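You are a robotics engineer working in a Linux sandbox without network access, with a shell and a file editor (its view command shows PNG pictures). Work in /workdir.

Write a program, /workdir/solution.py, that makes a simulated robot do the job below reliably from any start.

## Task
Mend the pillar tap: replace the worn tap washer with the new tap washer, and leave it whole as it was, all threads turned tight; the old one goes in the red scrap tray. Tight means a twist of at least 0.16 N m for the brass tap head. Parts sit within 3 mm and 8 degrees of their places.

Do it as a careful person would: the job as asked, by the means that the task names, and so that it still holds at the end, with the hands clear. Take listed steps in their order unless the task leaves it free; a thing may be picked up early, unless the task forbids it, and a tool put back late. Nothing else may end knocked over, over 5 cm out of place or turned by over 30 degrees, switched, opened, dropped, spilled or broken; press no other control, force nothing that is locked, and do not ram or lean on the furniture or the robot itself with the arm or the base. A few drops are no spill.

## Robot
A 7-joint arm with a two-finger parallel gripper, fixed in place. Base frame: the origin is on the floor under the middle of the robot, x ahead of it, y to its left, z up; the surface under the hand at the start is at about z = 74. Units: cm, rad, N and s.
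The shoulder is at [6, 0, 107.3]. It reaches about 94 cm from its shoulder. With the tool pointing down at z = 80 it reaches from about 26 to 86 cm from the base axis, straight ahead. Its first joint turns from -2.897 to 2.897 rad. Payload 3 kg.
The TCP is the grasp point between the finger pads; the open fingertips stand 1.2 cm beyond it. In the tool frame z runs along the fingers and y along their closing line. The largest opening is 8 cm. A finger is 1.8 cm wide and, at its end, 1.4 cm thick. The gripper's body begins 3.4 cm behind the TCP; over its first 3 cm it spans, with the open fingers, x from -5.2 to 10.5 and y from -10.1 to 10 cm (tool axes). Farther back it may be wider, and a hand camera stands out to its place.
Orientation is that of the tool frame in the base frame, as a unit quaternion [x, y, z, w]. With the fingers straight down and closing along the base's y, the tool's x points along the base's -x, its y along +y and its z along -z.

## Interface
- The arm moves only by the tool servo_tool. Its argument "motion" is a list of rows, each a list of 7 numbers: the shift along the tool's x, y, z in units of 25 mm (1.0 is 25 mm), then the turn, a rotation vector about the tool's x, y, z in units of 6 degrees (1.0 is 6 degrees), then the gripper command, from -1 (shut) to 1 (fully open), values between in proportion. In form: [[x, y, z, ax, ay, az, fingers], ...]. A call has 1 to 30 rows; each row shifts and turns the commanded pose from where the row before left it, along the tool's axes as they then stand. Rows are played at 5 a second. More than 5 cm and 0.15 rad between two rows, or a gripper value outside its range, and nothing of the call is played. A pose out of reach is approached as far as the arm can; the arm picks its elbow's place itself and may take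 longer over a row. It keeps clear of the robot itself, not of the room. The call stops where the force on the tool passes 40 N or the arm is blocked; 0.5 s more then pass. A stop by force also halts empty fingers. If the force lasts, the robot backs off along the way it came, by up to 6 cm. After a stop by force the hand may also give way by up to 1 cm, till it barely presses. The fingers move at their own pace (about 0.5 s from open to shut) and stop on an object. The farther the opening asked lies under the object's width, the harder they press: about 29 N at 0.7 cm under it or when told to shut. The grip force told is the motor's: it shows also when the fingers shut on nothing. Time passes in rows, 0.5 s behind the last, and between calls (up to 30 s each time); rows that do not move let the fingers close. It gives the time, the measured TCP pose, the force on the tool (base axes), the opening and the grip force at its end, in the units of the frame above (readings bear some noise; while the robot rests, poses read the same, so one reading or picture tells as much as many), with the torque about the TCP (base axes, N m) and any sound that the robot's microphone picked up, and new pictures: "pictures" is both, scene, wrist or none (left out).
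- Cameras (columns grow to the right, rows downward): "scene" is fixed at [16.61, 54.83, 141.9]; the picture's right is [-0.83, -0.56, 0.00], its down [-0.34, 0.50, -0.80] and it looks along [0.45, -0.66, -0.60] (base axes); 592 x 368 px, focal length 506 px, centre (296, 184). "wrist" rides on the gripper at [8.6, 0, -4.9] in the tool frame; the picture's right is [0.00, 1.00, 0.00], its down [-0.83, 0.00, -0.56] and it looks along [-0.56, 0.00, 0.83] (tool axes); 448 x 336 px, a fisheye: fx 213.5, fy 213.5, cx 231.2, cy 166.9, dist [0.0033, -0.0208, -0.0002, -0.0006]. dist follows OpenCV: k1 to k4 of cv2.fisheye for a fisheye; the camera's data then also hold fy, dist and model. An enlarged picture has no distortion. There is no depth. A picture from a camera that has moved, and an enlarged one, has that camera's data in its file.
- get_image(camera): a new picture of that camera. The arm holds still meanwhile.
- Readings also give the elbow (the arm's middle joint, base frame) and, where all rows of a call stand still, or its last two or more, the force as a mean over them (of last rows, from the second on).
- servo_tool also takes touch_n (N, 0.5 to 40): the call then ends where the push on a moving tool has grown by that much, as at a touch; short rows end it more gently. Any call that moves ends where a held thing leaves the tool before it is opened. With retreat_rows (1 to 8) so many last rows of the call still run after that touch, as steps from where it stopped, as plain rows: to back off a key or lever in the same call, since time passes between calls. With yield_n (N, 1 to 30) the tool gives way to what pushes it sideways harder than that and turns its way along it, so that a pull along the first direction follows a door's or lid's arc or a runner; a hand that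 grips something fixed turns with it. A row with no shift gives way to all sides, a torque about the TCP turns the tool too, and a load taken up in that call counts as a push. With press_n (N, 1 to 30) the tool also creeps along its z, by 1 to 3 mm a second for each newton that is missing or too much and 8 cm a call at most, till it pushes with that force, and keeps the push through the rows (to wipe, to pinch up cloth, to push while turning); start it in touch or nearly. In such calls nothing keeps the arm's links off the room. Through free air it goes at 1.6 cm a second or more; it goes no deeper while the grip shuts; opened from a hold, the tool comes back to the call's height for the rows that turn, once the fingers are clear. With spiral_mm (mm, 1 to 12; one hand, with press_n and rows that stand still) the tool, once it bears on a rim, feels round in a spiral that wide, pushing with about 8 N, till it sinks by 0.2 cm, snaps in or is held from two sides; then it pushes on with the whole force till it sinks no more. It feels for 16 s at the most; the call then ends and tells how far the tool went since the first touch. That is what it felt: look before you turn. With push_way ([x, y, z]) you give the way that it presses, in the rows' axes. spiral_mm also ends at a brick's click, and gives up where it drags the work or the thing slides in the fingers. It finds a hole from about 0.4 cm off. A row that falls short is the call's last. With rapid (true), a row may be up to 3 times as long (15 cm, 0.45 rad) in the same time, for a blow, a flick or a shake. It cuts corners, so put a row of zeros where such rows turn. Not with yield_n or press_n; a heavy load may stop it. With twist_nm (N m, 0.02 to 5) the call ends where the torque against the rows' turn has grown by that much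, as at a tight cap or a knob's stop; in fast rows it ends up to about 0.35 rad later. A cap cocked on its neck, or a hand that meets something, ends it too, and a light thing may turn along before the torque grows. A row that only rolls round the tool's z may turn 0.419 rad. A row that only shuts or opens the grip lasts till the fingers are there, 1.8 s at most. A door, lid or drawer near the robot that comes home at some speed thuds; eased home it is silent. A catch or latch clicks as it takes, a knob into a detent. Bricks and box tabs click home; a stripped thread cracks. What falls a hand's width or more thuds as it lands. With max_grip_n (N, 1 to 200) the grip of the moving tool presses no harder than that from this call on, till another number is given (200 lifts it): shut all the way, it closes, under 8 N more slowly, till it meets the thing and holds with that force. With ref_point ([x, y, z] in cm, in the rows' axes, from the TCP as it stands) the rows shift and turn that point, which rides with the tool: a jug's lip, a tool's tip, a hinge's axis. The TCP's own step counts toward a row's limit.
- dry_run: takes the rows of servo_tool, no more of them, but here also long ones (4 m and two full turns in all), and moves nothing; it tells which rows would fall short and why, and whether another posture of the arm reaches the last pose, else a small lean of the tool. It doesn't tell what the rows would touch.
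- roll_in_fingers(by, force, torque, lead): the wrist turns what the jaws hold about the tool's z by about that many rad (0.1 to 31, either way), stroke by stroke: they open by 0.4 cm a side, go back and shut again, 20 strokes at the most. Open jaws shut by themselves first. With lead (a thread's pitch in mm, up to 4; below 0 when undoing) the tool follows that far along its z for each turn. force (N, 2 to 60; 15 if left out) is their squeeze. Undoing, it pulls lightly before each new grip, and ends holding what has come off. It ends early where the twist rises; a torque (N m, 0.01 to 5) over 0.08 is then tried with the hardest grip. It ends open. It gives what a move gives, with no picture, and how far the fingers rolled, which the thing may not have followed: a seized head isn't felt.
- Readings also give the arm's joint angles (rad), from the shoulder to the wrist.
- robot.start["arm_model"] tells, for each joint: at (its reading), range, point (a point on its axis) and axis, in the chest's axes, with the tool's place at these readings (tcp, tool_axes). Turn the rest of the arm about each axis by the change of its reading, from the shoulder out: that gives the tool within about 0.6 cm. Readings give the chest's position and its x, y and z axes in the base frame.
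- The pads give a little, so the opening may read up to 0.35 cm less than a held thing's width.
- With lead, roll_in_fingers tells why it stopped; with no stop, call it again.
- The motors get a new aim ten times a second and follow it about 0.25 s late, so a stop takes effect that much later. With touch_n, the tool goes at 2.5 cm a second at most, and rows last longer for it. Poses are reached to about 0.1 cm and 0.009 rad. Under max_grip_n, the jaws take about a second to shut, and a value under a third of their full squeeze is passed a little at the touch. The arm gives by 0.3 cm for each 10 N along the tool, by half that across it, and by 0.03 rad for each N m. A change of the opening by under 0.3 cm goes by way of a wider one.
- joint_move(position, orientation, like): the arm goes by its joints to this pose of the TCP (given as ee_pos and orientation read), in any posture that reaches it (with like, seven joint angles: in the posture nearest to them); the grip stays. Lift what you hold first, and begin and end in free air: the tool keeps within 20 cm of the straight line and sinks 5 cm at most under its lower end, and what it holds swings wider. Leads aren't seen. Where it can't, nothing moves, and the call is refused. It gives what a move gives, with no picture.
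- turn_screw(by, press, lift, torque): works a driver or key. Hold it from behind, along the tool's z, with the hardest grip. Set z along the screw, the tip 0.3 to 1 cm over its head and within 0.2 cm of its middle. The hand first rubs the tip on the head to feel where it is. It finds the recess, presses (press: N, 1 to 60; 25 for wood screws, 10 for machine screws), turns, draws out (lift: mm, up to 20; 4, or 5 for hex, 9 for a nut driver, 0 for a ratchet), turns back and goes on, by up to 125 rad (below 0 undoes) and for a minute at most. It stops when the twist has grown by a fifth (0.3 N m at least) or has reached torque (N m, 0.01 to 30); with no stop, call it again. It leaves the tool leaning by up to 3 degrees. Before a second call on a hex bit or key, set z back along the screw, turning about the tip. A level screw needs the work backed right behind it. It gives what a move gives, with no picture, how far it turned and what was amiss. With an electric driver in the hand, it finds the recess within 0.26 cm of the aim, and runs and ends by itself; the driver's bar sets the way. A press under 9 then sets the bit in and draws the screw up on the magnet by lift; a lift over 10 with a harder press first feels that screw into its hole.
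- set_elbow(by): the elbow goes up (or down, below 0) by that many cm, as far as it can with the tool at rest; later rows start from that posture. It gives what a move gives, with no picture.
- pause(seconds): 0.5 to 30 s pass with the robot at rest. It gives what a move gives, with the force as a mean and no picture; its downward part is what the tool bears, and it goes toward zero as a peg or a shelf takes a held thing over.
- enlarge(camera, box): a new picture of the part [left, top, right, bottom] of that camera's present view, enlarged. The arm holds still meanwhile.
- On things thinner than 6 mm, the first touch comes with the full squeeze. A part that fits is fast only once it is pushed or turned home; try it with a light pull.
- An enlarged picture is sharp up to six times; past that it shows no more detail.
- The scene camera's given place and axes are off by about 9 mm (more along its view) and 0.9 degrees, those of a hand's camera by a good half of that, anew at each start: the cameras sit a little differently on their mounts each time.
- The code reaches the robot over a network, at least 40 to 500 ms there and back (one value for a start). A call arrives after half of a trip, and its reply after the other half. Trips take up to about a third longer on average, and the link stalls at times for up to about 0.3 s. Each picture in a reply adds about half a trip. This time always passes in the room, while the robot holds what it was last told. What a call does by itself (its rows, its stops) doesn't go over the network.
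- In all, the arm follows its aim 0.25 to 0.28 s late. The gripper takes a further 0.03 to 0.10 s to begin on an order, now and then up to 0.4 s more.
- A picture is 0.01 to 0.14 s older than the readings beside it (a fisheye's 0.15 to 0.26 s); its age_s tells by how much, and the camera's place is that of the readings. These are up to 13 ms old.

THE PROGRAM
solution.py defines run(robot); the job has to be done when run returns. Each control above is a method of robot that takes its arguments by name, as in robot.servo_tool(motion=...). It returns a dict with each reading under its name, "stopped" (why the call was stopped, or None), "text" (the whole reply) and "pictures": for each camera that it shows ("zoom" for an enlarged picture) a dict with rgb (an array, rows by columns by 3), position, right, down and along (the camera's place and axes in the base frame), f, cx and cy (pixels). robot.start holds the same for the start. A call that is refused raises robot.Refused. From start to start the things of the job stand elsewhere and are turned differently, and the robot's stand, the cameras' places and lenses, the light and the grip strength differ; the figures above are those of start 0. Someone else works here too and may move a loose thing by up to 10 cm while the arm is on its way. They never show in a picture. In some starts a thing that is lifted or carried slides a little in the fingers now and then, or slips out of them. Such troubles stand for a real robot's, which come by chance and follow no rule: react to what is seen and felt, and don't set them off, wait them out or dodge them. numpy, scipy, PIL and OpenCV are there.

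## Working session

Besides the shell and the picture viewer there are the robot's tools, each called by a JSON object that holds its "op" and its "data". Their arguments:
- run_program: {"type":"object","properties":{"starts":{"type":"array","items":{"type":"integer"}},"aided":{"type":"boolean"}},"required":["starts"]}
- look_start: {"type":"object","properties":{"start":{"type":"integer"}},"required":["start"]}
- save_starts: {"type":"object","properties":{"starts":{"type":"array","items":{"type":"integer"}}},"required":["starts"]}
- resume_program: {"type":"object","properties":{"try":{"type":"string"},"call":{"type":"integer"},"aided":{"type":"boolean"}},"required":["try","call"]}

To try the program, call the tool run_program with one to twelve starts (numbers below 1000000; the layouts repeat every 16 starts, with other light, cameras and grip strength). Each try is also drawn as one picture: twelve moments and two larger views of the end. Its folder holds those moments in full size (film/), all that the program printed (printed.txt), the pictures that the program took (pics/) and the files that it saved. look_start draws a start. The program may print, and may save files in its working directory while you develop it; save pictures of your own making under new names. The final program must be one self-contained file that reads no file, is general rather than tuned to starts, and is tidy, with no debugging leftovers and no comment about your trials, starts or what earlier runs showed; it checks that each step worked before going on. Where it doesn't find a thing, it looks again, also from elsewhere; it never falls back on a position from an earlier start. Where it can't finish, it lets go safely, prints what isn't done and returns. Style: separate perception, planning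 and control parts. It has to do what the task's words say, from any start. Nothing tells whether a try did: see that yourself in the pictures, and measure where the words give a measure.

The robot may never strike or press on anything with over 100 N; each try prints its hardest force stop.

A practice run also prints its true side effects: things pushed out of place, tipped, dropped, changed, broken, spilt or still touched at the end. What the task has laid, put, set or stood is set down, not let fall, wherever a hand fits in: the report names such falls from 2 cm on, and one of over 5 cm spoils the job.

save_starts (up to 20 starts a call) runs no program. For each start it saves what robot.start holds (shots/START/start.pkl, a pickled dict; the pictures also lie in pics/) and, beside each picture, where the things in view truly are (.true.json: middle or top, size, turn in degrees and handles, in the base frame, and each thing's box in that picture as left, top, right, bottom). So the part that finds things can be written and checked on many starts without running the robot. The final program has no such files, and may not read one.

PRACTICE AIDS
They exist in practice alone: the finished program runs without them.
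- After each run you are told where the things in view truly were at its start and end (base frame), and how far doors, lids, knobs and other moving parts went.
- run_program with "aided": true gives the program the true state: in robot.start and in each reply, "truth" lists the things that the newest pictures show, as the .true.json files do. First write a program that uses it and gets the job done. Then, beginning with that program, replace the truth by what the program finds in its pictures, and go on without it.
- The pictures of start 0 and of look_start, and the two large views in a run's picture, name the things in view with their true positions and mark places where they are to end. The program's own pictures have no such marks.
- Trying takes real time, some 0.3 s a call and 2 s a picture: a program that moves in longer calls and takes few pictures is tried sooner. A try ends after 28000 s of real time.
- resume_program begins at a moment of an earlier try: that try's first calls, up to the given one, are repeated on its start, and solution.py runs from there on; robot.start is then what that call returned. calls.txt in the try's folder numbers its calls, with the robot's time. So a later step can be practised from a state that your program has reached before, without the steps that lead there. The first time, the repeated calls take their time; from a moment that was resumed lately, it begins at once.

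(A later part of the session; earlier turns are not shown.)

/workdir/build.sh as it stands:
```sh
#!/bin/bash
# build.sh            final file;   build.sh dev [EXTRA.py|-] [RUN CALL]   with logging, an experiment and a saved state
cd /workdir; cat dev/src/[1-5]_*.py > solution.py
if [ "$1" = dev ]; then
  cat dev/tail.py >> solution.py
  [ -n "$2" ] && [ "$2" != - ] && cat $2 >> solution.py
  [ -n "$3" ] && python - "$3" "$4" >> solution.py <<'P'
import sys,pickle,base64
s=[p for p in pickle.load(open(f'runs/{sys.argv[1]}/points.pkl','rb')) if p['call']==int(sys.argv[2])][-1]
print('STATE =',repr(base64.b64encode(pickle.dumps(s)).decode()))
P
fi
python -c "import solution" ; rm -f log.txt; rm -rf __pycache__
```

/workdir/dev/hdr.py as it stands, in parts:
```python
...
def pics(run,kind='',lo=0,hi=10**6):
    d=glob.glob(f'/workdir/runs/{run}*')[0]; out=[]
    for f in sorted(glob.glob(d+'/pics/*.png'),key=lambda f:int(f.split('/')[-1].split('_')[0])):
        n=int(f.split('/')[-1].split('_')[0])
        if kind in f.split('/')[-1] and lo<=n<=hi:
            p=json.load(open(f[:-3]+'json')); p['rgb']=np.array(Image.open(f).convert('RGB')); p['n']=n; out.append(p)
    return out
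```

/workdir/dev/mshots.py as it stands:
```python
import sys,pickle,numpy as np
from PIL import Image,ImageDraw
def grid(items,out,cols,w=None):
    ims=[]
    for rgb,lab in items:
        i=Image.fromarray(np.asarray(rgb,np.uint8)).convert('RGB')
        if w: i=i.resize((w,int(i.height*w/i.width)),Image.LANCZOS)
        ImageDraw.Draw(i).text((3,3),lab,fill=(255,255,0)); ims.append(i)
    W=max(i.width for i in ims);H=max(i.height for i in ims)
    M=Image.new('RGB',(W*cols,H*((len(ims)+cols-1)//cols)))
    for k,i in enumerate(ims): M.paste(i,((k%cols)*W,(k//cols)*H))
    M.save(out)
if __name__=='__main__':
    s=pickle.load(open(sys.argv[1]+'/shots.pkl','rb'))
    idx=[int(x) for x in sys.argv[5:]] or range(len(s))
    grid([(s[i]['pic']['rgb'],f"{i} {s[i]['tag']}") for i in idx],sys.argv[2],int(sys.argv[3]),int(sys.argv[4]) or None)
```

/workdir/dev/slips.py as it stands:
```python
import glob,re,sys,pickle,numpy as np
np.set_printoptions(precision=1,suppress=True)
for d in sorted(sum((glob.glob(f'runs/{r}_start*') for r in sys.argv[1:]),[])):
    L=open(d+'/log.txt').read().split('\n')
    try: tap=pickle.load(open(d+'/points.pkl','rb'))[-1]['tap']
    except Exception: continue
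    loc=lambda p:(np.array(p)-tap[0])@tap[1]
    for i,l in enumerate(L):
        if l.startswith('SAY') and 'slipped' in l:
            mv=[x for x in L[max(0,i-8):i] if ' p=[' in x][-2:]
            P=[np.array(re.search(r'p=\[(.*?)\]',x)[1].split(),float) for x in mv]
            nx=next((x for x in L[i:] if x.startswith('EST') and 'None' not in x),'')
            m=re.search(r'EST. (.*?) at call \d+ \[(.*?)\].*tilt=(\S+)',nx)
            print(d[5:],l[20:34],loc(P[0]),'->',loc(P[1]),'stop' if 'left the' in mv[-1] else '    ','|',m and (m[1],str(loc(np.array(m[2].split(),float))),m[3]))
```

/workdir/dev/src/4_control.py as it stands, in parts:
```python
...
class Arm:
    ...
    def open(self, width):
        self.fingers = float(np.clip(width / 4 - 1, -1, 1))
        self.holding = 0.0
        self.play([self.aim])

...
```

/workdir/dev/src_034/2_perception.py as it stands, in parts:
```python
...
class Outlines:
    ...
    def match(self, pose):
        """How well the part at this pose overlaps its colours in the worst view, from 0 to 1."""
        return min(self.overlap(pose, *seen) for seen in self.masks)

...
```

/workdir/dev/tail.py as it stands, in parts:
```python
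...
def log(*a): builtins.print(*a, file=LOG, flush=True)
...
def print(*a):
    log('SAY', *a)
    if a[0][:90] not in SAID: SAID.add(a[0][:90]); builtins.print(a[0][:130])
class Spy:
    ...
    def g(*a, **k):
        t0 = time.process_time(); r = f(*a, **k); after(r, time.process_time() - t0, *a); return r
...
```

View /tmp/g.png

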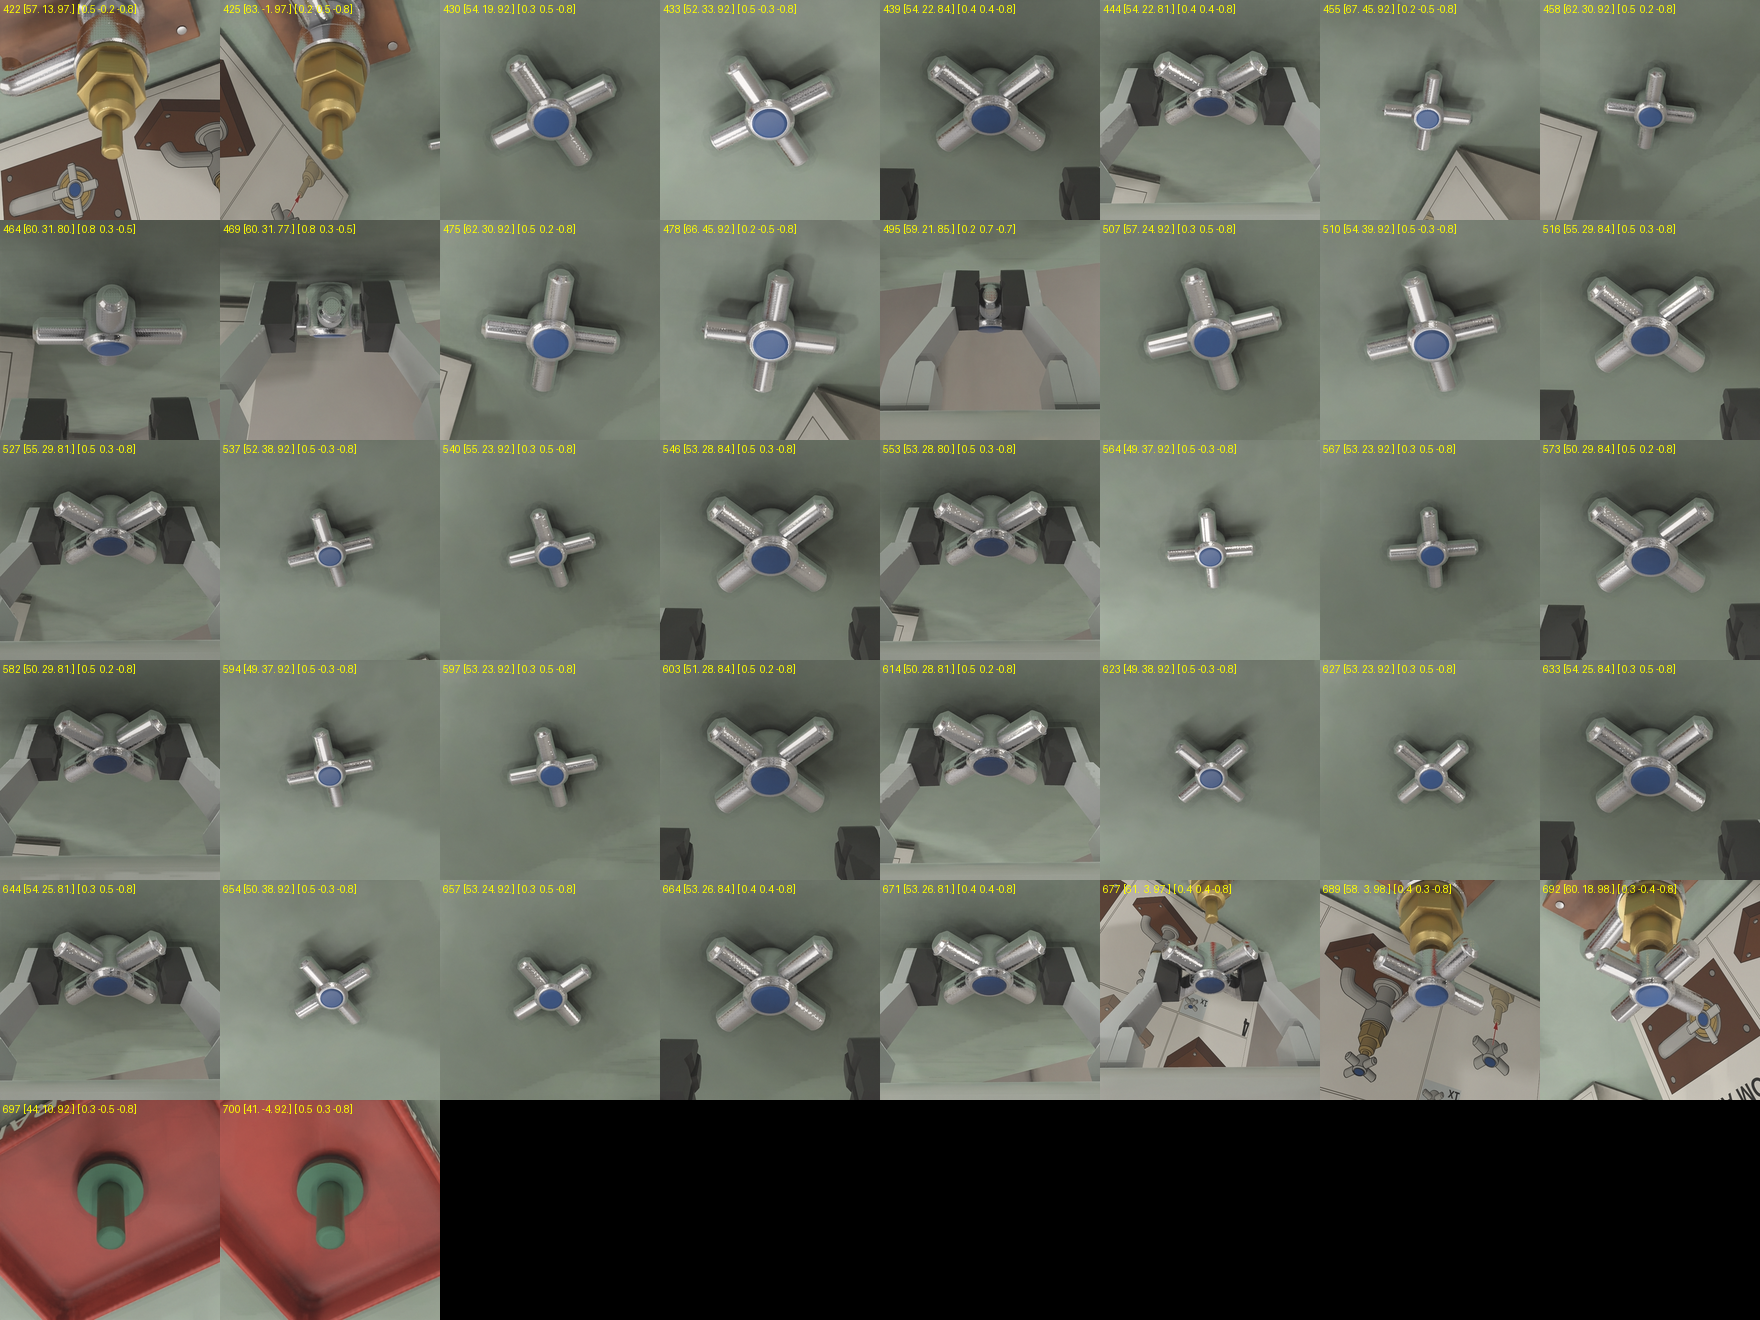

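```bash
cd /workdir && cat > /tmp/a.py <<'P'
import glob,re,collections,numpy as np
tot=collections.defaultdict(lambda:[0,0,0,0])
for d in sorted(sum((glob.glob(f'runs/{r}_start*') for r in ('028','030','031','032')),[])):
    L=open(d+'/log.txt').read().split('\n'); seq=[]; part=None; cur=None
    for l in L:
        m=re.match(r'EST. (.*?) at call',l)
        if m: part=m[1]
        m=re.search(r"max_grip_n': (\d+)\} p=\[(.*?)\].* w=(\S+)",l)
        if m:
            z=float(m[2].split()[2]); cur=[part,int(m[1]),'tap' if z>82 else 'table',float(m[3]),'']
            if part=='tap head' and z>82 and seq and seq[-1][0]=='tap head' and not seq[-1][4]: cur=seq[-1]; continue
            seq.append(cur)
        if l.startswith('SAY') and cur:
            if 'slipped' in l: cur[4]+='X'
            elif 'slid' in l: cur[4]+='s'
        m=re.search(r'GRIP .* shift=\[(.*?)\]',l)
        if m and cur and np.abs(np.array(m[1].split(),float)).max()>0.25: cur[4]+='g'
    for c in seq:
        k=(c[0],c[1],c[2],'pinch' if c[0]=='handle' and c[3]<2 else ''); tot[k][0]+=1; tot[k][1]+='X' in c[4]; tot[k][2]+='s' in c[4]; tot[k][3]+='g' in c[4]
    if any('X' in c[4] for c in seq): print(d[5:],' '.join({'handle':'H','tap head':'D','worn washer':'w','new washer':'n'}[c[0]]+c[4] for c in seq))
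for k in sorted(tot): print(k,tot[k])
P
python /tmp/a.py; python dev/slips.py 028 030 031 032 | grep -i handle | cut -c1-200
```

```text
028_start18 HX
028_start22 H D w n n n n n n n n HX H
028_start24 H Dsg w n n n n n n n n HX H
030_start30 H D w n nX
030_start32 H DX w n ng D H
030_start34 HX D wg n n n n n n n n Hg Hg H
030_start39 H DX w ng ng n D D DX n n n n n n n HX HX H
031_start30 HX D w nX n ng n nX n n n n n n n H
031_start40 HX D w nX n ng nX nX ng n n n n n n n n H H H
031_start43 H D w n n D HX HX H
031_start45 H Dg w nX n n n n n n n n H
031_start46 H DX w nX nX n n Dsg n n n n n n n H
031_start49 HX D w n nX nX nX n D D
031_start50 H Dg w n n n n n n n n HX Hg Hg Hg Hg Hg H
032_start40 H DgX w nX nX ng n n nX n DX n Dsg nX n n n n n n n H
032_start49 H DX w nX n nX nX n n nX n n n n n n n n n n n n H
032_start51 HsX D wg n n n n n n n n HX H HX H
032_start56 H D w n nX nsX n DX n D H
032_start58 H DX w n n DX n D HX H
('handle', 22, 'table', '') [14, 2, 0, 0]
('handle', 22, 'table', 'pinch') [2, 1, 0, 0]
('handle', 22, 'tap', '') [12, 1, 1, 0]
('handle', 60, 'table', '') [41, 7, 0, 0]
('handle', 60, 'table', 'pinch') [7, 0, 0, 7]
('handle', 60, 'tap', '') [37, 5, 0, 0]
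('new washer', 20, 'table', '') [74, 13, 0, 6]
('new washer', 60, 'table', '') [62, 9, 1, 1]
('new washer', 60, 'tap', '') [246, 0, 0, 0]
('tap head', 60, 'table', '') [13, 4, 2, 2]
('tap head', 60, 'tap', '') [48, 6, 1, 6]
('worn washer', 20, 'tap', '') [47, 0, 0, 3]
028_start22 push the handl [ -4.4 -23.    3. ] -> [ -4.6 -22.8   5.7] stop | ('handle', '[ -4.3 -22.8  -0.1]', '0.9/0')
028_start24 push the handl [ -6.8 -15.7   3.1] -> [ -6.7 -15.7  16.3] stop | ('handle', '[ -6.6 -15.9  -0. ]', '1.4/0')
030_start34 take the handl [-0.  -0.2 17.9] -> [ -1.2 -15.7  17.8] stop | ('handle', '[ -9.1 -10.6   1.7]', '178.9/180')
030_start39 push the handl [-18.1  -5.9   1.6] -> [-18.   -6.1   3.1]      | ('handle', '[-17.8  -6.2   0. ]', '1.6/0')
030_start39 push the handl [-17.9  -6.2   3. ] -> [-17.8  -6.   14.5] stop | ('handle', '[-23.3  -5.1  -0. ]', '1.3/0')
031_start30 take the handl [  4.4 -15.4  17.6] -> [  4.4 -15.3   8.4]      | ('handle', '[  3.5 -15.1   0. ]', '1.0/0')
031_start40 take the handl [ 0.  -0.  17.7] -> [ -6.8 -15.8  17.8] stop | ('handle', '[-11.5   4.5  -0. ]', '0.6/0')
031_start43 push the handl [  1.8 -15.6   1.6] -> [  1.8 -15.5   3.2]      | ('handle', '[  2.  -15.3   0. ]', '0.8/0')
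031_start43 push the handl [  2.  -15.2   3.1] -> [  2.  -15.3  18.4]      | ('handle', '[ 17.9 -18.9   0. ]', '0.4/0')
031_start49 take the handl [  0.4 -16.1  17.9] -> [  0.4 -16.1   8.7]      | ('handle', '[ 22.4 -40.    0.5]', '59.1/0')
031_start50 push the handl [ -1.1 -15.6   3.2] -> [ -1.1 -15.7  18.3]      | ('handle', '[ -7.6 -15.2   1.8]', '179.1/180')
032_start51 take the handl [ 0.  -0.  17.7] -> [ -6.8 -24.3  17.6]      | ('handle', '[ -7.8 -13.2   1.8]', '178.3/180')
032_start51 push the handl [-10.1 -14.1   3. ] -> [-10.1 -14.2  12. ] stop | ('handle', '[ -9.5 -15.9   1.8]', '179.2/180')
032_start51 push the handl [ -6.9 -16.1   3.1] -> [ -7.  -16.2  17.3] stop | ('handle', '[ -8.5 -16.6  -0. ]', '0.0/0')
032_start58 push the handl [ -4.1 -15.6   1.6] -> [ -4.1 -15.5   3.2] stop | ('handle', '[ -4.5 -15.4   0. ]', '0.0/0')
```

```bash
cd /workdir && bash build.sh && awk 'length>120{print NR": "length}' solution.py; wc -l solution.py; grep -n "def unlock_elbow" -A13 solution.py; cp solution.py dev/sol_040.py
```

```text
1714 solution.py
1115:    def unlock_elbow(self):
1116-        """Bends back an elbow that has gone past straight and so holds the hand out. Returns whether it had."""
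1117-        joints = list(self.reading["joint angles"])
1118-        if joints[3] > self.STRAIGHT - 0.05:
1119-            return False
1120-        joints[3] = self.STRAIGHT + 1.0
1121-        self.robot.joint_move(position=self.reading["ee_pos"], orientation=self.reading["orientation"], like=joints)
1122-        self.reading = self.robot.set_elbow(by=40)
1123-        self.aim = self.pose
1124-        self.check_hold()
1125-        return True
1126-
1127-    def reaches(self, route):
1128-        poses = [pose for start, goal in zip([self.aim] + route, route) for pose in between(start, goal, 30, 1.0)]
```

{"op": "run_program", "data": {"starts": [123,124,125,126,127,128,129,130,131,132,133,134]}}

```text
start 123: the program ran to its end; ended at 776 s after 629 calls; force stops 0; side effects: none; picture: runs/040_start123/film.png
truly, at the start (base frame, cm): new tap washer middle [25.8, 68.1, 75.7], turned 27.0 degrees; brass tap head middle [47.9, 60.7, 85.1], turned -45.0 degrees; cross handle middle [47.9, 60.7, 88.2], turned -45.0 degrees; scrap tray top [54.4, 40.1, 74.4], turned -54.0 degrees; red scrap tray middle [54.4, 40.1, 74.9], turned -54.0 degrees
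truly, at the end (base frame, cm): brass tap head middle [47.9, 60.7, 85.1], turned 134.0 degrees; cross handle middle [47.9, 60.7, 88.2], turned -45.0 degrees; worn tap washer middle [54.5, 40.1, 76.1], turned -55.0 degrees; scrap tray top [54.4, 40.1, 74.4], turned -54.0 degrees; red scrap tray middle [54.4, 40.1, 74.9], turned -54.0 degrees; trap body middle [72.6, 38.0, 77.6], turned 45.0 degrees; red seal middle [65.3, 29.2, 74.6], turned -45.0 degrees; black sealing ring middle [72.7, 23.2, 75.2], turned -45.0 degrees; seal rest middle [72.7, 23.2, 74.5], turned -45.0 degrees; trap bottom middle [79.8, 30.3, 76.6], turned -45.0 degrees
While trying to put the new washer in: the part slipped out of the fingers
While trying to screw the head in tight: the part slipped out of the fingers
While trying to screw the head in tight: the part slid in the fingers
The tap is mended.

start 124: the program ran to its end; ended at 626 s after 488 calls; force stops 0; side effects: none; picture: runs/040_start124/film.png
truly, at the start (base frame, cm): new tap washer middle [49.5, 66.8, 75.7], turned 49.0 degrees; brass tap head middle [51.5, 57.1, 85.1], turned -45.0 degrees; cross handle middle [51.5, 57.1, 88.2], turned -45.0 degrees; scrap tray top [64.0, 42.4, 74.4], turned -31.0 degrees
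truly, at the end (base frame, cm): brass tap head middle [51.5, 57.1, 85.1], turned -46.0 degrees; cross handle middle [51.5, 57.1, 88.2], turned -46.0 degrees; worn tap washer middle [64.0, 42.6, 76.1], turned -16.0 degrees; scrap tray top [64.0, 42.5, 74.4], turned -31.0 degrees; red scrap tray middle [64.0, 42.5, 74.9], turned -31.0 degrees; trap body middle [76.2, 34.5, 77.6], turned 45.0 degrees; red seal middle [68.8, 25.7, 74.6], turned -45.0 degrees; tap leaflet middle [65.0, 72.4, 87.3], turned -44.0 degrees; trap bottom middle [83.3, 26.7, 76.6], turned -45.0 degrees; black sealing ring middle [76.2, 19.7, 75.2], turned -45.0 degrees; seal rest middle [76.2, 19.7, 74.5], turned -45.0 degrees
While trying to put the new washer in: the new washer has moved
The tap is mended.

start 125: the program ran to its end; ended at 679 s after 427 calls; force stops 0; side effects: none; picture: runs/040_start125/film.png
truly, at the start (base frame, cm): new tap washer middle [43.8, 53.2, 75.7], turned -37.0 degrees; brass tap head middle [44.4, 64.2, 85.1], turned -45.0 degrees; cross handle middle [44.4, 64.2, 88.2], turned -45.0 degrees; scrap tray top [49.7, 44.7, 74.4], turned -62.0 degrees
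truly, at the end (base frame, cm): brass tap head middle [44.4, 64.2, 85.1], turned -45.0 degrees; cross handle middle [44.4, 64.2, 88.2], turned -45.0 degrees; worn tap washer middle [49.6, 44.8, 76.1], turned -63.0 degrees; scrap tray top [49.7, 44.8, 74.4], turned -62.0 degrees; red scrap tray middle [49.7, 44.8, 74.9], turned -62.0 degrees; trap body middle [69.1, 41.5, 77.6], turned 45.0 degrees; red seal middle [61.7, 32.7, 74.6], turned -45.0 degrees; black sealing ring middle [69.2, 26.7, 75.2], turned -45.0 degrees; seal rest middle [69.2, 26.7, 74.5], turned -45.0 degrees; trap bottom middle [76.2, 33.8, 76.6], turned -45.0 degrees
The tap is mended.

start 126: the program ran to its end; ended at 788 s after 473 calls; force stops 0; side effects: none; picture: runs/040_start126/film.png
truly, at the start (base frame, cm): new tap washer middle [30.6, 48.6, 75.7], turned -93.0 degrees; brass tap head middle [47.9, 53.6, 85.1], turned -45.0 degrees; cross handle middle [47.9, 53.6, 88.2], turned -45.0 degrees; scrap tray top [55.2, 37.4, 74.4], turned -80.0 degrees
truly, at the end (base frame, cm): brass tap head middle [47.9, 53.6, 85.1], turned -44.0 degrees; cross handle middle [47.9, 53.6, 88.1], turned -44.0 degrees; worn tap washer middle [55.1, 37.6, 76.1], turned -42.0 degrees; scrap tray top [55.2, 37.4, 74.4], turned -80.0 degrees; red scrap tray middle [55.2, 37.4, 74.9], turned -80.0 degrees; trap body middle [72.6, 30.9, 77.6], turned 45.0 degrees; red seal middle [65.3, 22.1, 74.6], turned -45.0 degrees; black sealing ring middle [72.7, 16.1, 75.2], turned -45.0 degrees; trap bottom middle [79.8, 23.2, 76.6], turned -45.0 degrees; seal rest middle [72.7, 16.1, 74.5], turned -45.0 degrees
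While trying to take the handle off: the part slipped out of the fingers
The tap is mended.

start 127: the program ran to its end; ended at 1077 s after 742 calls; force stops 0; side effects: none; picture: runs/040_start127/film.png
truly, at the start (base frame, cm): new tap washer middle [41.9, 67.2, 75.7], turned -18.0 degrees; brass tap head middle [47.9, 53.6, 85.1], turned -45.0 degrees; cross handle middle [47.9, 53.6, 88.2], turned -45.0 degrees; scrap tray top [63.0, 45.6, 74.4], turned -35.0 degrees
truly, at the end (base frame, cm): brass tap head middle [47.9, 53.6, 85.1], turned -164.0 degrees; cross handle middle [47.9, 53.6, 88.1], turned -45.0 degrees; worn tap washer middle [63.1, 45.4, 76.1], turned -74.0 degrees; scrap tray top [63.0, 45.6, 74.4], turned -35.0 degrees; tap leaflet middle [72.2, 61.9, 87.3], turned -45.0 degrees; red scrap tray middle [63.0, 45.6, 74.9], turned -35.0 degrees; trap body middle [72.6, 30.9, 77.6], turned 45.0 degrees; red seal middle [65.3, 22.1, 74.6], turned -45.0 degrees; trap bottom middle [79.8, 23.2, 76.6], turned -45.0 degrees; black sealing ring middle [72.7, 16.1, 75.2], turned -45.0 degrees
While trying to put the worn washer in the scrap tray: the part slipped out of the fingers
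While trying to put the new washer in: the part slipped out of the fingers
While trying to put the new washer in: the new washer didn't come down on anything
While trying to put the new washer in: the new washer didn't come down on anything
While trying to put the new washer in: the new washer didn't come down on anything
While trying to put the new washer in: the new washer didn't come down on anything
While trying to put the new washer in: the new washer didn't come down on anything
While trying to put the new washer in: the part slipped out of the fingers
While trying to put the new washer in: the part slipped out of the fingers
While trying to put the new washer in: the new washer doesn't go into its place
While trying to put the new washer in: the part slipped out of the fingers
While trying to screw the head in tight: the part slipped out of the fingers
The tap is mended.

start 128: the program ran to its end; ended at 1576 s after 1024 calls; force stops 0; side effects: none; picture: runs/040_start128/film.png
truly, at the start (base frame, cm): new tap washer middle [49.8, 14.9, 75.7], turned 68.0 degrees; brass tap head middle [66.8, 9.0, 85.1], turned -90.0 degrees; cross handle middle [66.8, 9.0, 88.2], turned -90.0 degrees; scrap tray top [53.3, 2.9, 74.4], turned -118.0 degrees; red scrap tray middle [53.3, 2.9, 74.9], turned -118.0 degrees
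truly, at the end (base frame, cm): new tap washer middle [49.8, 14.9, 75.7], turned 68.0 degrees; brass tap head middle [66.8, 9.0, 85.1], turned -90.0 degrees; cross handle middle [77.0, 9.2, 76.5], turned -2.0 degrees; scrap tray top [53.3, 2.9, 74.4], turned -118.0 degrees; red scrap tray middle [53.3, 2.9, 74.9], turned -118.0 degrees
While trying to take the handle off: the part slipped out of the fingers
While trying to take the handle off: the arm was held up (out of reach)
While trying to take the handle off: the handle isn't in sight
While trying to take the handle off: the handle isn't in sight
While trying to take the handle off: the arm was held up (out of reach)
While trying to take the handle off: the arm was held up (out of reach)
While trying to take the handle off: the arm was held up (out of reach)
While trying to take the handle off: the arm was held up (out of reach)
While trying to take the handle off: the arm was held up (out of reach)
Not done: take the handle off; take the head out; put the worn washer in the scrap tray; put the new washer in; screw the head in tight; push the handle on; see that the worn washer is still in the tray

start 129: the program ran to its end; ended at 597 s after 464 calls; force stops 0; side effects: none; picture: runs/040_start129/film.png
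truly, at the start (base frame, cm): new tap washer middle [62.8, 23.5, 75.7], turned -51.0 degrees; brass tap head middle [66.8, 14.0, 85.1], turned -90.0 degrees; cross handle middle [66.8, 14.0, 88.2], turned -90.0 degrees; scrap tray top [61.9, -5.3, 74.4], turned -117.0 degrees; red scrap tray middle [61.9, -5.3, 74.9], turned -117.0 degrees
truly, at the end (base frame, cm): brass tap head middle [66.8, 14.0, 85.1], turned -89.0 degrees; cross handle middle [66.8, 14.0, 88.2], turned 90.0 degrees; worn tap washer middle [61.8, -5.2, 76.1], turned -80.0 degrees; scrap tray top [61.9, -5.3, 74.4], turned -117.0 degrees; red scrap tray middle [61.9, -5.3, 74.9], turned -117.0 degrees; trap body middle [68.2, -19.5, 77.6], turned 0.0 degrees; red seal middle [56.8, -20.5, 74.6], turned -90.0 degrees; tap leaflet middle [86.8, 4.2, 87.3], turned -86.0 degrees; black sealing ring middle [57.8, -30.0, 75.2], turned -90.0 degrees; trap bottom middle [67.8, -30.0, 76.6], turned -90.0 degrees; seal rest middle [57.8, -30.0, 74.5], turned -90.0 degrees
While trying to take the handle off: the part slipped out of the fingers
While trying to push the handle on: the part slipped out of the fingers
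The tap is mended.

start 130: the program ran to its end; ended at 578 s after 425 calls; force stops 0; side effects: none; picture: runs/040_start130/film.png
truly, at the start (base frame, cm): new tap washer middle [33.6, 54.4, 75.7], turned -133.0 degrees; brass tap head middle [51.5, 50.1, 85.1], turned -45.0 degrees; cross handle middle [51.5, 50.1, 88.2], turned -45.0 degrees; scrap tray top [57.6, 33.7, 74.4], turned -53.0 degrees; red scrap tray middle [57.6, 33.7, 74.9], turned -53.0 degrees
truly, at the end (base frame, cm): brass tap head middle [51.5, 50.1, 85.1], turned -44.0 degrees; cross handle middle [51.5, 50.1, 88.2], turned -44.0 degrees; worn tap washer middle [57.6, 33.8, 76.1], turned -59.0 degrees; scrap tray top [57.7, 33.7, 74.4], turned -53.0 degrees; red scrap tray middle [57.7, 33.7, 74.9], turned -53.0 degrees; trap body middle [76.2, 27.4, 77.6], turned 45.0 degrees; red seal middle [68.8, 18.6, 74.6], turned -45.0 degrees; black sealing ring middle [76.2, 12.6, 75.2], turned -45.0 degrees; seal rest middle [76.2, 12.6, 74.5], turned -45.0 degrees; trap bottom middle [83.3, 19.7, 76.6], turned -45.0 degrees
The tap is mended.

start 131: the program ran to its end; ended at 861 s after 645 calls; force stops 0; side effects: none; picture: runs/040_start131/film.png
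truly, at the start (base frame, cm): new tap washer middle [45.3, 54.3, 75.7], turned 79.0 degrees; brass tap head middle [58.5, 57.1, 85.1], turned -45.0 degrees; cross handle middle [58.5, 57.1, 88.2], turned -45.0 degrees; scrap tray top [53.7, 37.7, 74.4], turned -59.0 degrees; red scrap tray middle [53.7, 37.7, 74.9], turned -59.0 degrees
truly, at the end (base frame, cm): brass tap head middle [58.5, 57.1, 85.1], turned -45.0 degrees; cross handle middle [58.5, 57.1, 88.2], turned -45.0 degrees; worn tap washer middle [53.6, 37.8, 76.1], turned -57.0 degrees; scrap tray top [53.7, 37.7, 74.4], turned -59.0 degrees; red scrap tray middle [53.7, 37.7, 74.9], turned -59.0 degrees; red seal middle [75.9, 25.7, 74.6], turned -45.0 degrees; trap body middle [83.3, 34.5, 77.6], turned 45.0 degrees
While trying to put the new washer in: the part slipped out of the fingers
While trying to put the new washer in: the part slipped out of the fingers
While trying to screw the head in tight: the tap head has moved
While trying to push the handle on: the part slipped out of the fingers
The tap is mended.

start 132: the program ran to its end; ended at 630 s after 427 calls; force stops 0; side effects: none; picture: runs/040_start132/film.png
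truly, at the start (base frame, cm): new tap washer middle [45.9, 43.9, 75.7], turned -61.0 degrees; brass tap head middle [47.9, 53.6, 85.1], turned -45.0 degrees; cross handle middle [47.9, 53.6, 88.2], turned -45.0 degrees; scrap tray top [61.6, 43.3, 74.4], turned -49.0 degrees
truly, at the end (base frame, cm): brass tap head middle [47.9, 53.6, 85.1], turned -46.0 degrees; cross handle middle [47.9, 53.6, 88.2], turned -45.0 degrees; worn tap washer middle [61.4, 43.5, 76.1], turned 33.0 degrees; scrap tray top [61.7, 43.3, 74.4], turned -49.0 degrees; red scrap tray middle [61.7, 43.3, 74.9], turned -49.0 degrees; trap body middle [72.6, 30.9, 77.6], turned 45.0 degrees; red seal middle [65.3, 22.1, 74.6], turned -45.0 degrees; trap bottom middle [79.8, 23.2, 76.6], turned -45.0 degrees; tap leaflet middle [57.9, 74.1, 87.3], turned -40.0 degrees; black sealing ring middle [72.7, 16.1, 75.2], turned -45.0 degrees; seal rest middle [72.7, 16.1, 74.5], turned -45.0 degrees
While trying to put the new washer in: the new washer has moved
The tap is mended.

start 133: the program ran to its end; ended at 588 s after 449 calls; force stops 0; side effects: none; picture: runs/040_start133/film.png
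truly, at the start (base frame, cm): new tap washer middle [77.5, 23.4, 75.7], turned -39.0 degrees; brass tap head middle [66.8, 34.0, 85.1], turned -90.0 degrees; cross handle middle [66.8, 34.0, 88.2], turned -90.0 degrees; scrap tray top [47.5, 28.6, 74.4], turned 103.0 degrees; black sealing ring middle [57.8, -10.0, 75.2], turned -90.0 degrees; seal rest middle [57.8, -10.0, 74.5], turned -90.0 degrees; trap bottom middle [67.8, -10.0, 76.6], turned -90.0 degrees; red seal middle [56.8, -0.5, 74.6], turned -90.0 degrees; trap body middle [68.2, 0.5, 77.6], turned 0.0 degrees
truly, at the end (base frame, cm): brass tap head middle [66.8, 34.0, 85.1], turned -89.0 degrees; cross handle middle [66.8, 34.0, 88.2], turned -90.0 degrees; worn tap washer middle [47.4, 28.5, 76.1], turned -86.0 degrees; scrap tray top [47.6, 28.6, 74.4], turned 103.0 degrees; red scrap tray middle [47.6, 28.6, 74.9], turned 103.0 degrees; red seal middle [56.8, -0.5, 74.6], turned -90.0 degrees
While trying to push the handle on: the handle has moved
The tap is mended.

start 134: the program ran to its end; ended at 929 s after 620 calls; force stops 0; side effects: none; picture: runs/040_start134/film.png
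truly, at the start (base frame, cm): new tap washer middle [38.4, 61.8, 75.7], turned -128.0 degrees; brass tap head middle [47.9, 67.7, 85.1], turned -45.0 degrees; cross handle middle [47.9, 67.7, 88.2], turned -45.0 degrees; scrap tray top [44.2, 47.5, 74.4], turned -23.0 degrees; red scrap tray middle [44.2, 47.5, 74.9], turned -23.0 degrees
truly, at the end (base frame, cm): brass tap head middle [47.9, 67.7, 85.1], turned -178.0 degrees; cross handle middle [47.9, 67.7, 88.1], turned -45.0 degrees; worn tap washer middle [44.1, 47.4, 76.1], turned -43.0 degrees; scrap tray top [44.3, 47.5, 74.4], turned -23.0 degrees; red scrap tray middle [44.3, 47.5, 74.9], turned -23.0 degrees; red seal middle [65.3, 36.3, 74.6], turned -45.0 degrees; trap body middle [72.6, 45.1, 77.6], turned 45.0 degrees
While trying to take the head out: the part slipped out of the fingers
While trying to screw the head in tight: the part slipped out of the fingers
While trying to screw the head in tight: the tap head doesn't go into its place
The tap is mended.
```

View /workdir/runs/040_start128/film.png

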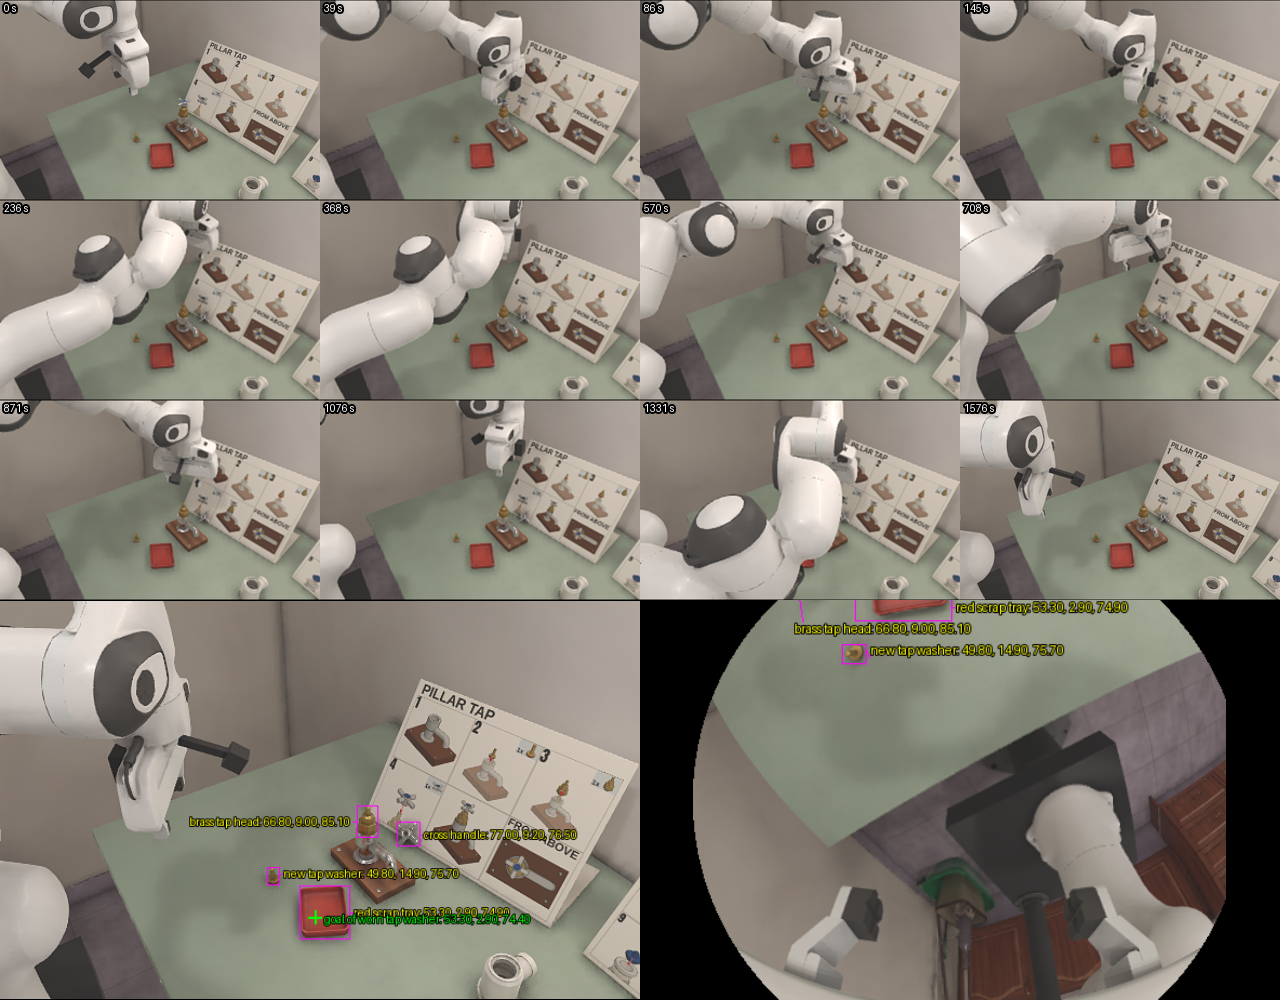

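```bash
cd /workdir && cat > seq.sh <<'P'
#!/bin/bash
# seq.sh RUN FROM TO : compact list of calls
awk -v a=$2 -v b=$3 'NR>=a&&NR<=b{k=substr($4,1,3); if(k=="pau")next; if(k!=p){if(p)printf "%s%s#%d ",p,(c>1?"x"c:""),n; p=k;c=0} c++; n=$1}' runs/$1/calls.txt; echo
P
chmod +x seq.sh; ./seq.sh 040_start128 55 420; cat > /tmp/a.py <<'P'
exec(open('/workdir/dev/hdr.py').read())
ps=pics('040_start128','',78,260)
print(len(ps))
grid([(p['rgb'],f"{p['n']} {np.array(p['position']).round()}") for p in ps[:40]],'/tmp/g.png',8,240)
P
python /tmp/a.py
```

```text
dry#55 ser#56 enl#58 serx2#60 enl#62 ser#63 enl#65 dry#66 serx13#79 dry#80 serx4#84 get#85 serx2#87 enl#89 serx2#91 enl#93 serx2#95 enl#97 serx2#99 enl#101 ser#102 enl#104 serx2#106 enl#108 serx3#111 enl#113 serx2#115 enl#117 serx2#119 enl#121 ser#122 enl#124 serx2#126 get#127 serx2#129 enl#131 serx3#134 enl#136 serx3#139 get#140 serx2#142 enl#144 serx3#147 enl#149 serx3#152 enl#154 serx2#156 enl#158 serx2#160 enl#162 serx10#172 get#173 serx3#176 enl#178 serx2#180 enl#182 serx3#185 enl#187 serx2#189 enl#191 serx2#193 enl#195 ser#196 enl#198 serx2#200 get#201 serx2#203 enl#205 serx3#208 enl#210 serx3#213 get#214 serx2#216 enl#218 serx3#221 enl#223 serx3#226 enl#228 serx2#230 enl#232 serx2#234 enl#236 serx3#239 enl#241 serx2#243 enl#245 serx2#247 enl#249 serx2#251 get#252 serx2#254 enl#256 serx3#259 enl#261 serx2#263 get#264 ser#265 get#266 serx2#268 enl#270 ser#271 enl#273 serx2#275 get#276 serx2#278 enl#280 ser#281 enl#283 serx2#285 get#286 serx2#288 enl#290 serx2#292 enl#294 serx3#297 enl#299 serx3#302 enl#304 serx2#306 get#307 ser#308 get#309 ser#310 get#311 serx2#313 enl#315 ser#316 enl#318 serx2#320 get#321 ser#322 get#323 serx2#325 enl#327 ser#328 enl#330 serx3#333 enl#335 serx2#337 enl#339 serx3#342 enl#344 serx2#346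 enl#348 get#349 serx2#351 enl#353 serx2#355 enl#357 serx3#360 enl#362 ser#363 enl#365 serx2#367 get#368 ser#369 enl#371 serx2#373 enl#375 serx2#377 enl#379 serx2#381 enl#383 ser#384 enl#386 serx2#388 enl#390 serx2#392 enl#394 serx2#396 enl#398 serx3#401 enl#403 ser#404 enl#406 serx2#408 get#409 serx2#411 enl#413 serx3#416 enl#418 
33
```

View /tmp/g.png

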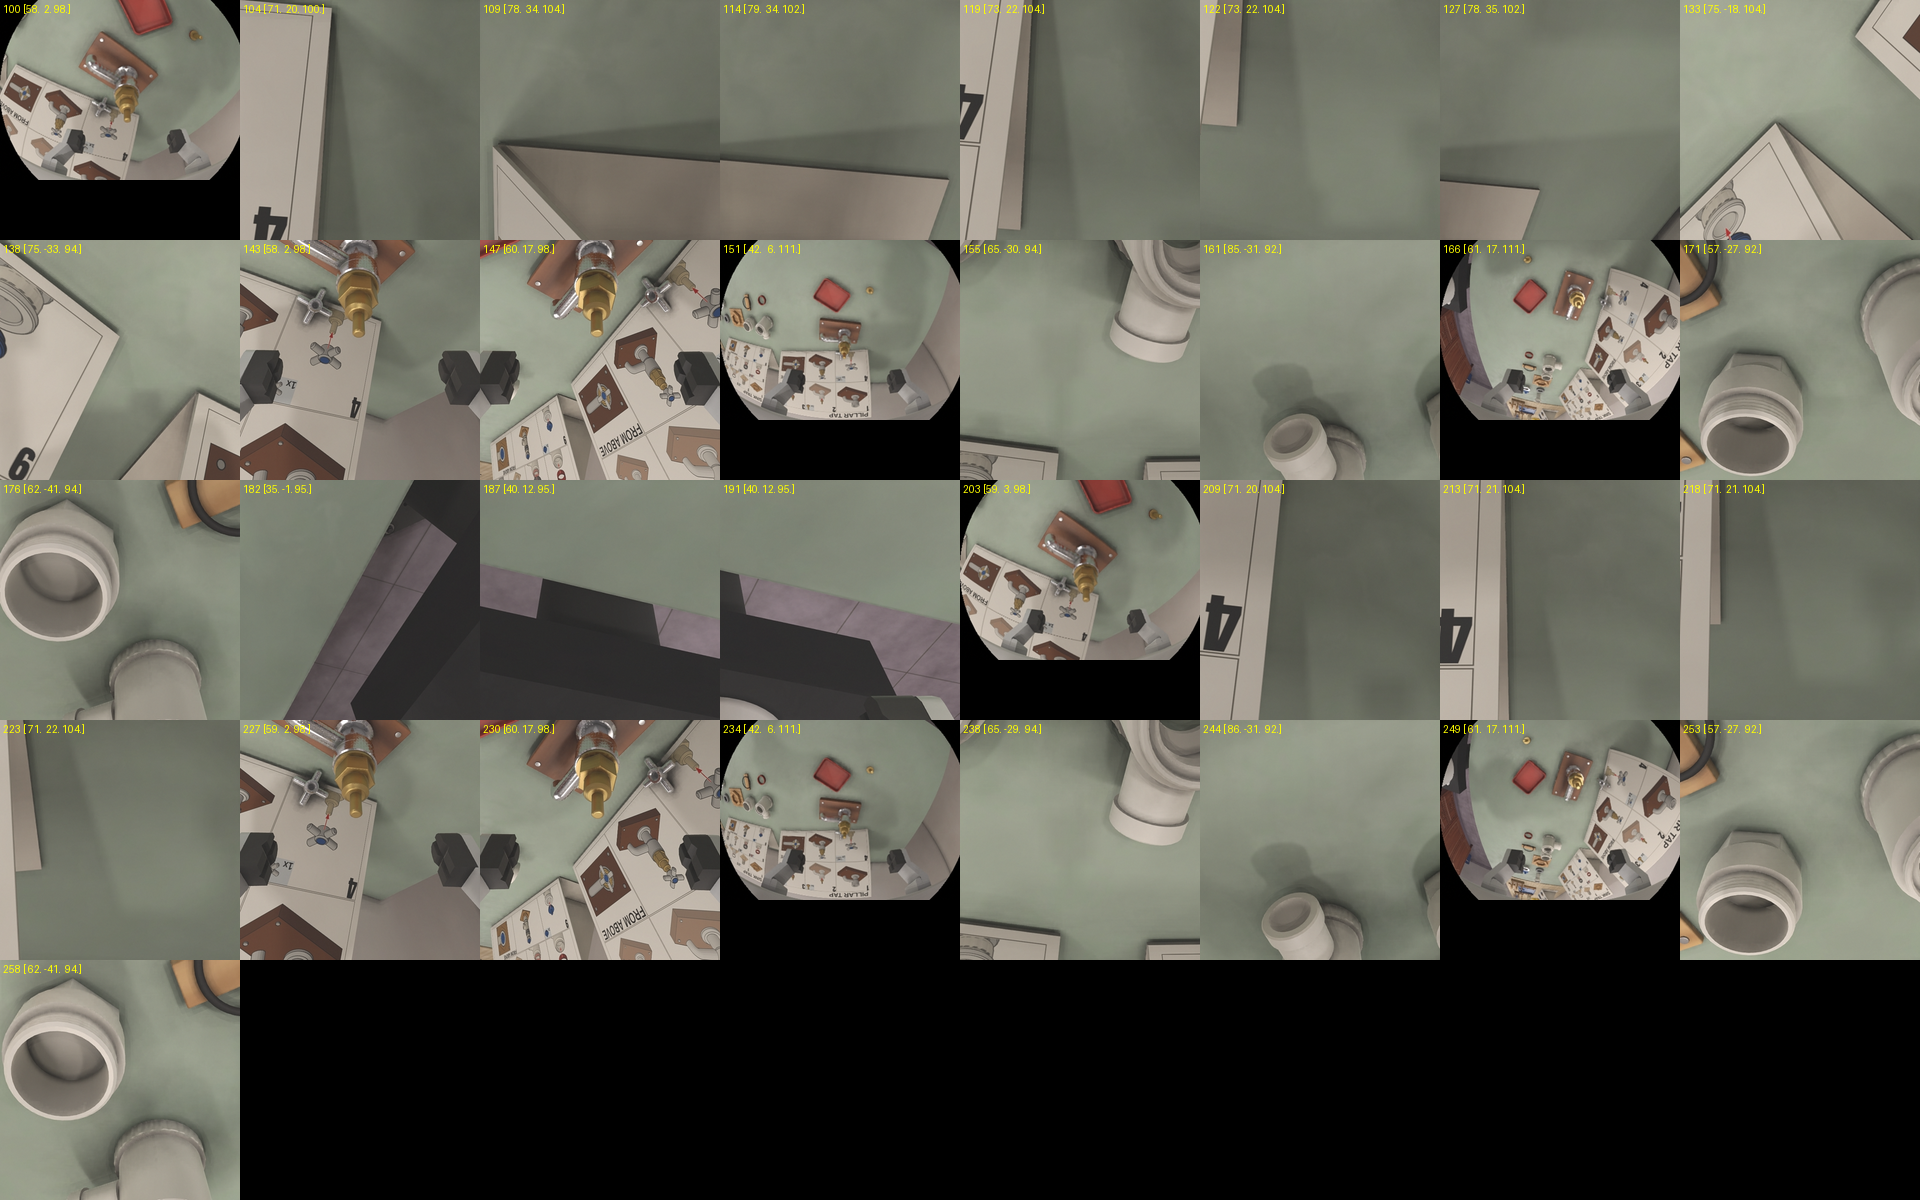

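```bash
cd /workdir && ./seq.sh 040_start134 380 620; cat > /tmp/a.py <<'P'
exec(open('/workdir/dev/hdr.py').read())
ps=pics('040_start134','zoom',400)
print(len(ps))
grid([(p['rgb'],f"{p['n']} {np.array(p['position']).round()}") for p in ps[:40]],'/tmp/g.png',8,230)
ps=pics('040_start127','zoom',270,600)
print(len(ps))
grid([(p['rgb'],f"{p['n']} {np.array(p['position']).round()} {p['along'][2]:.1f}") for p in ps[:48]],'/tmp/g2.png',8,200)
P
python /tmp/a.py
```

```text
dry#380 get#381 serx7#388 get#389 ser#390 enl#392 ser#393 enl#395 dryx4#399 serx3#402 enl#404 serx4#408 enl#410 serx2#412 dry#413 serx2#415 enl#417 dry#418 get#419 serx7#426 get#427 ser#428 enl#430 ser#431 enl#433 dry#434 serx3#437 enl#439 serx4#443 enl#445 serx2#447 dry#448 serx2#450 enl#452 dry#453 get#454 serx7#461 get#462 ser#463 enl#465 ser#466 enl#468 dry#469 serx3#472 enl#474 serx4#478 enl#480 serx4#484 enl#486 serx13#499 enl#501 ser#502 enl#504 serx61#565 enl#567 ser#568 enl#570 serx2#572 enl#574 ser#575 enl#577 dry#578 serx3#581 enl#583 serx6#589 enl#591 serx4#595 enl#597 serx8#605 enl#607 ser#608 enl#610 serx2#612 enl#614 ser#615 enl#617 ser#618 get#619 
32
42
```

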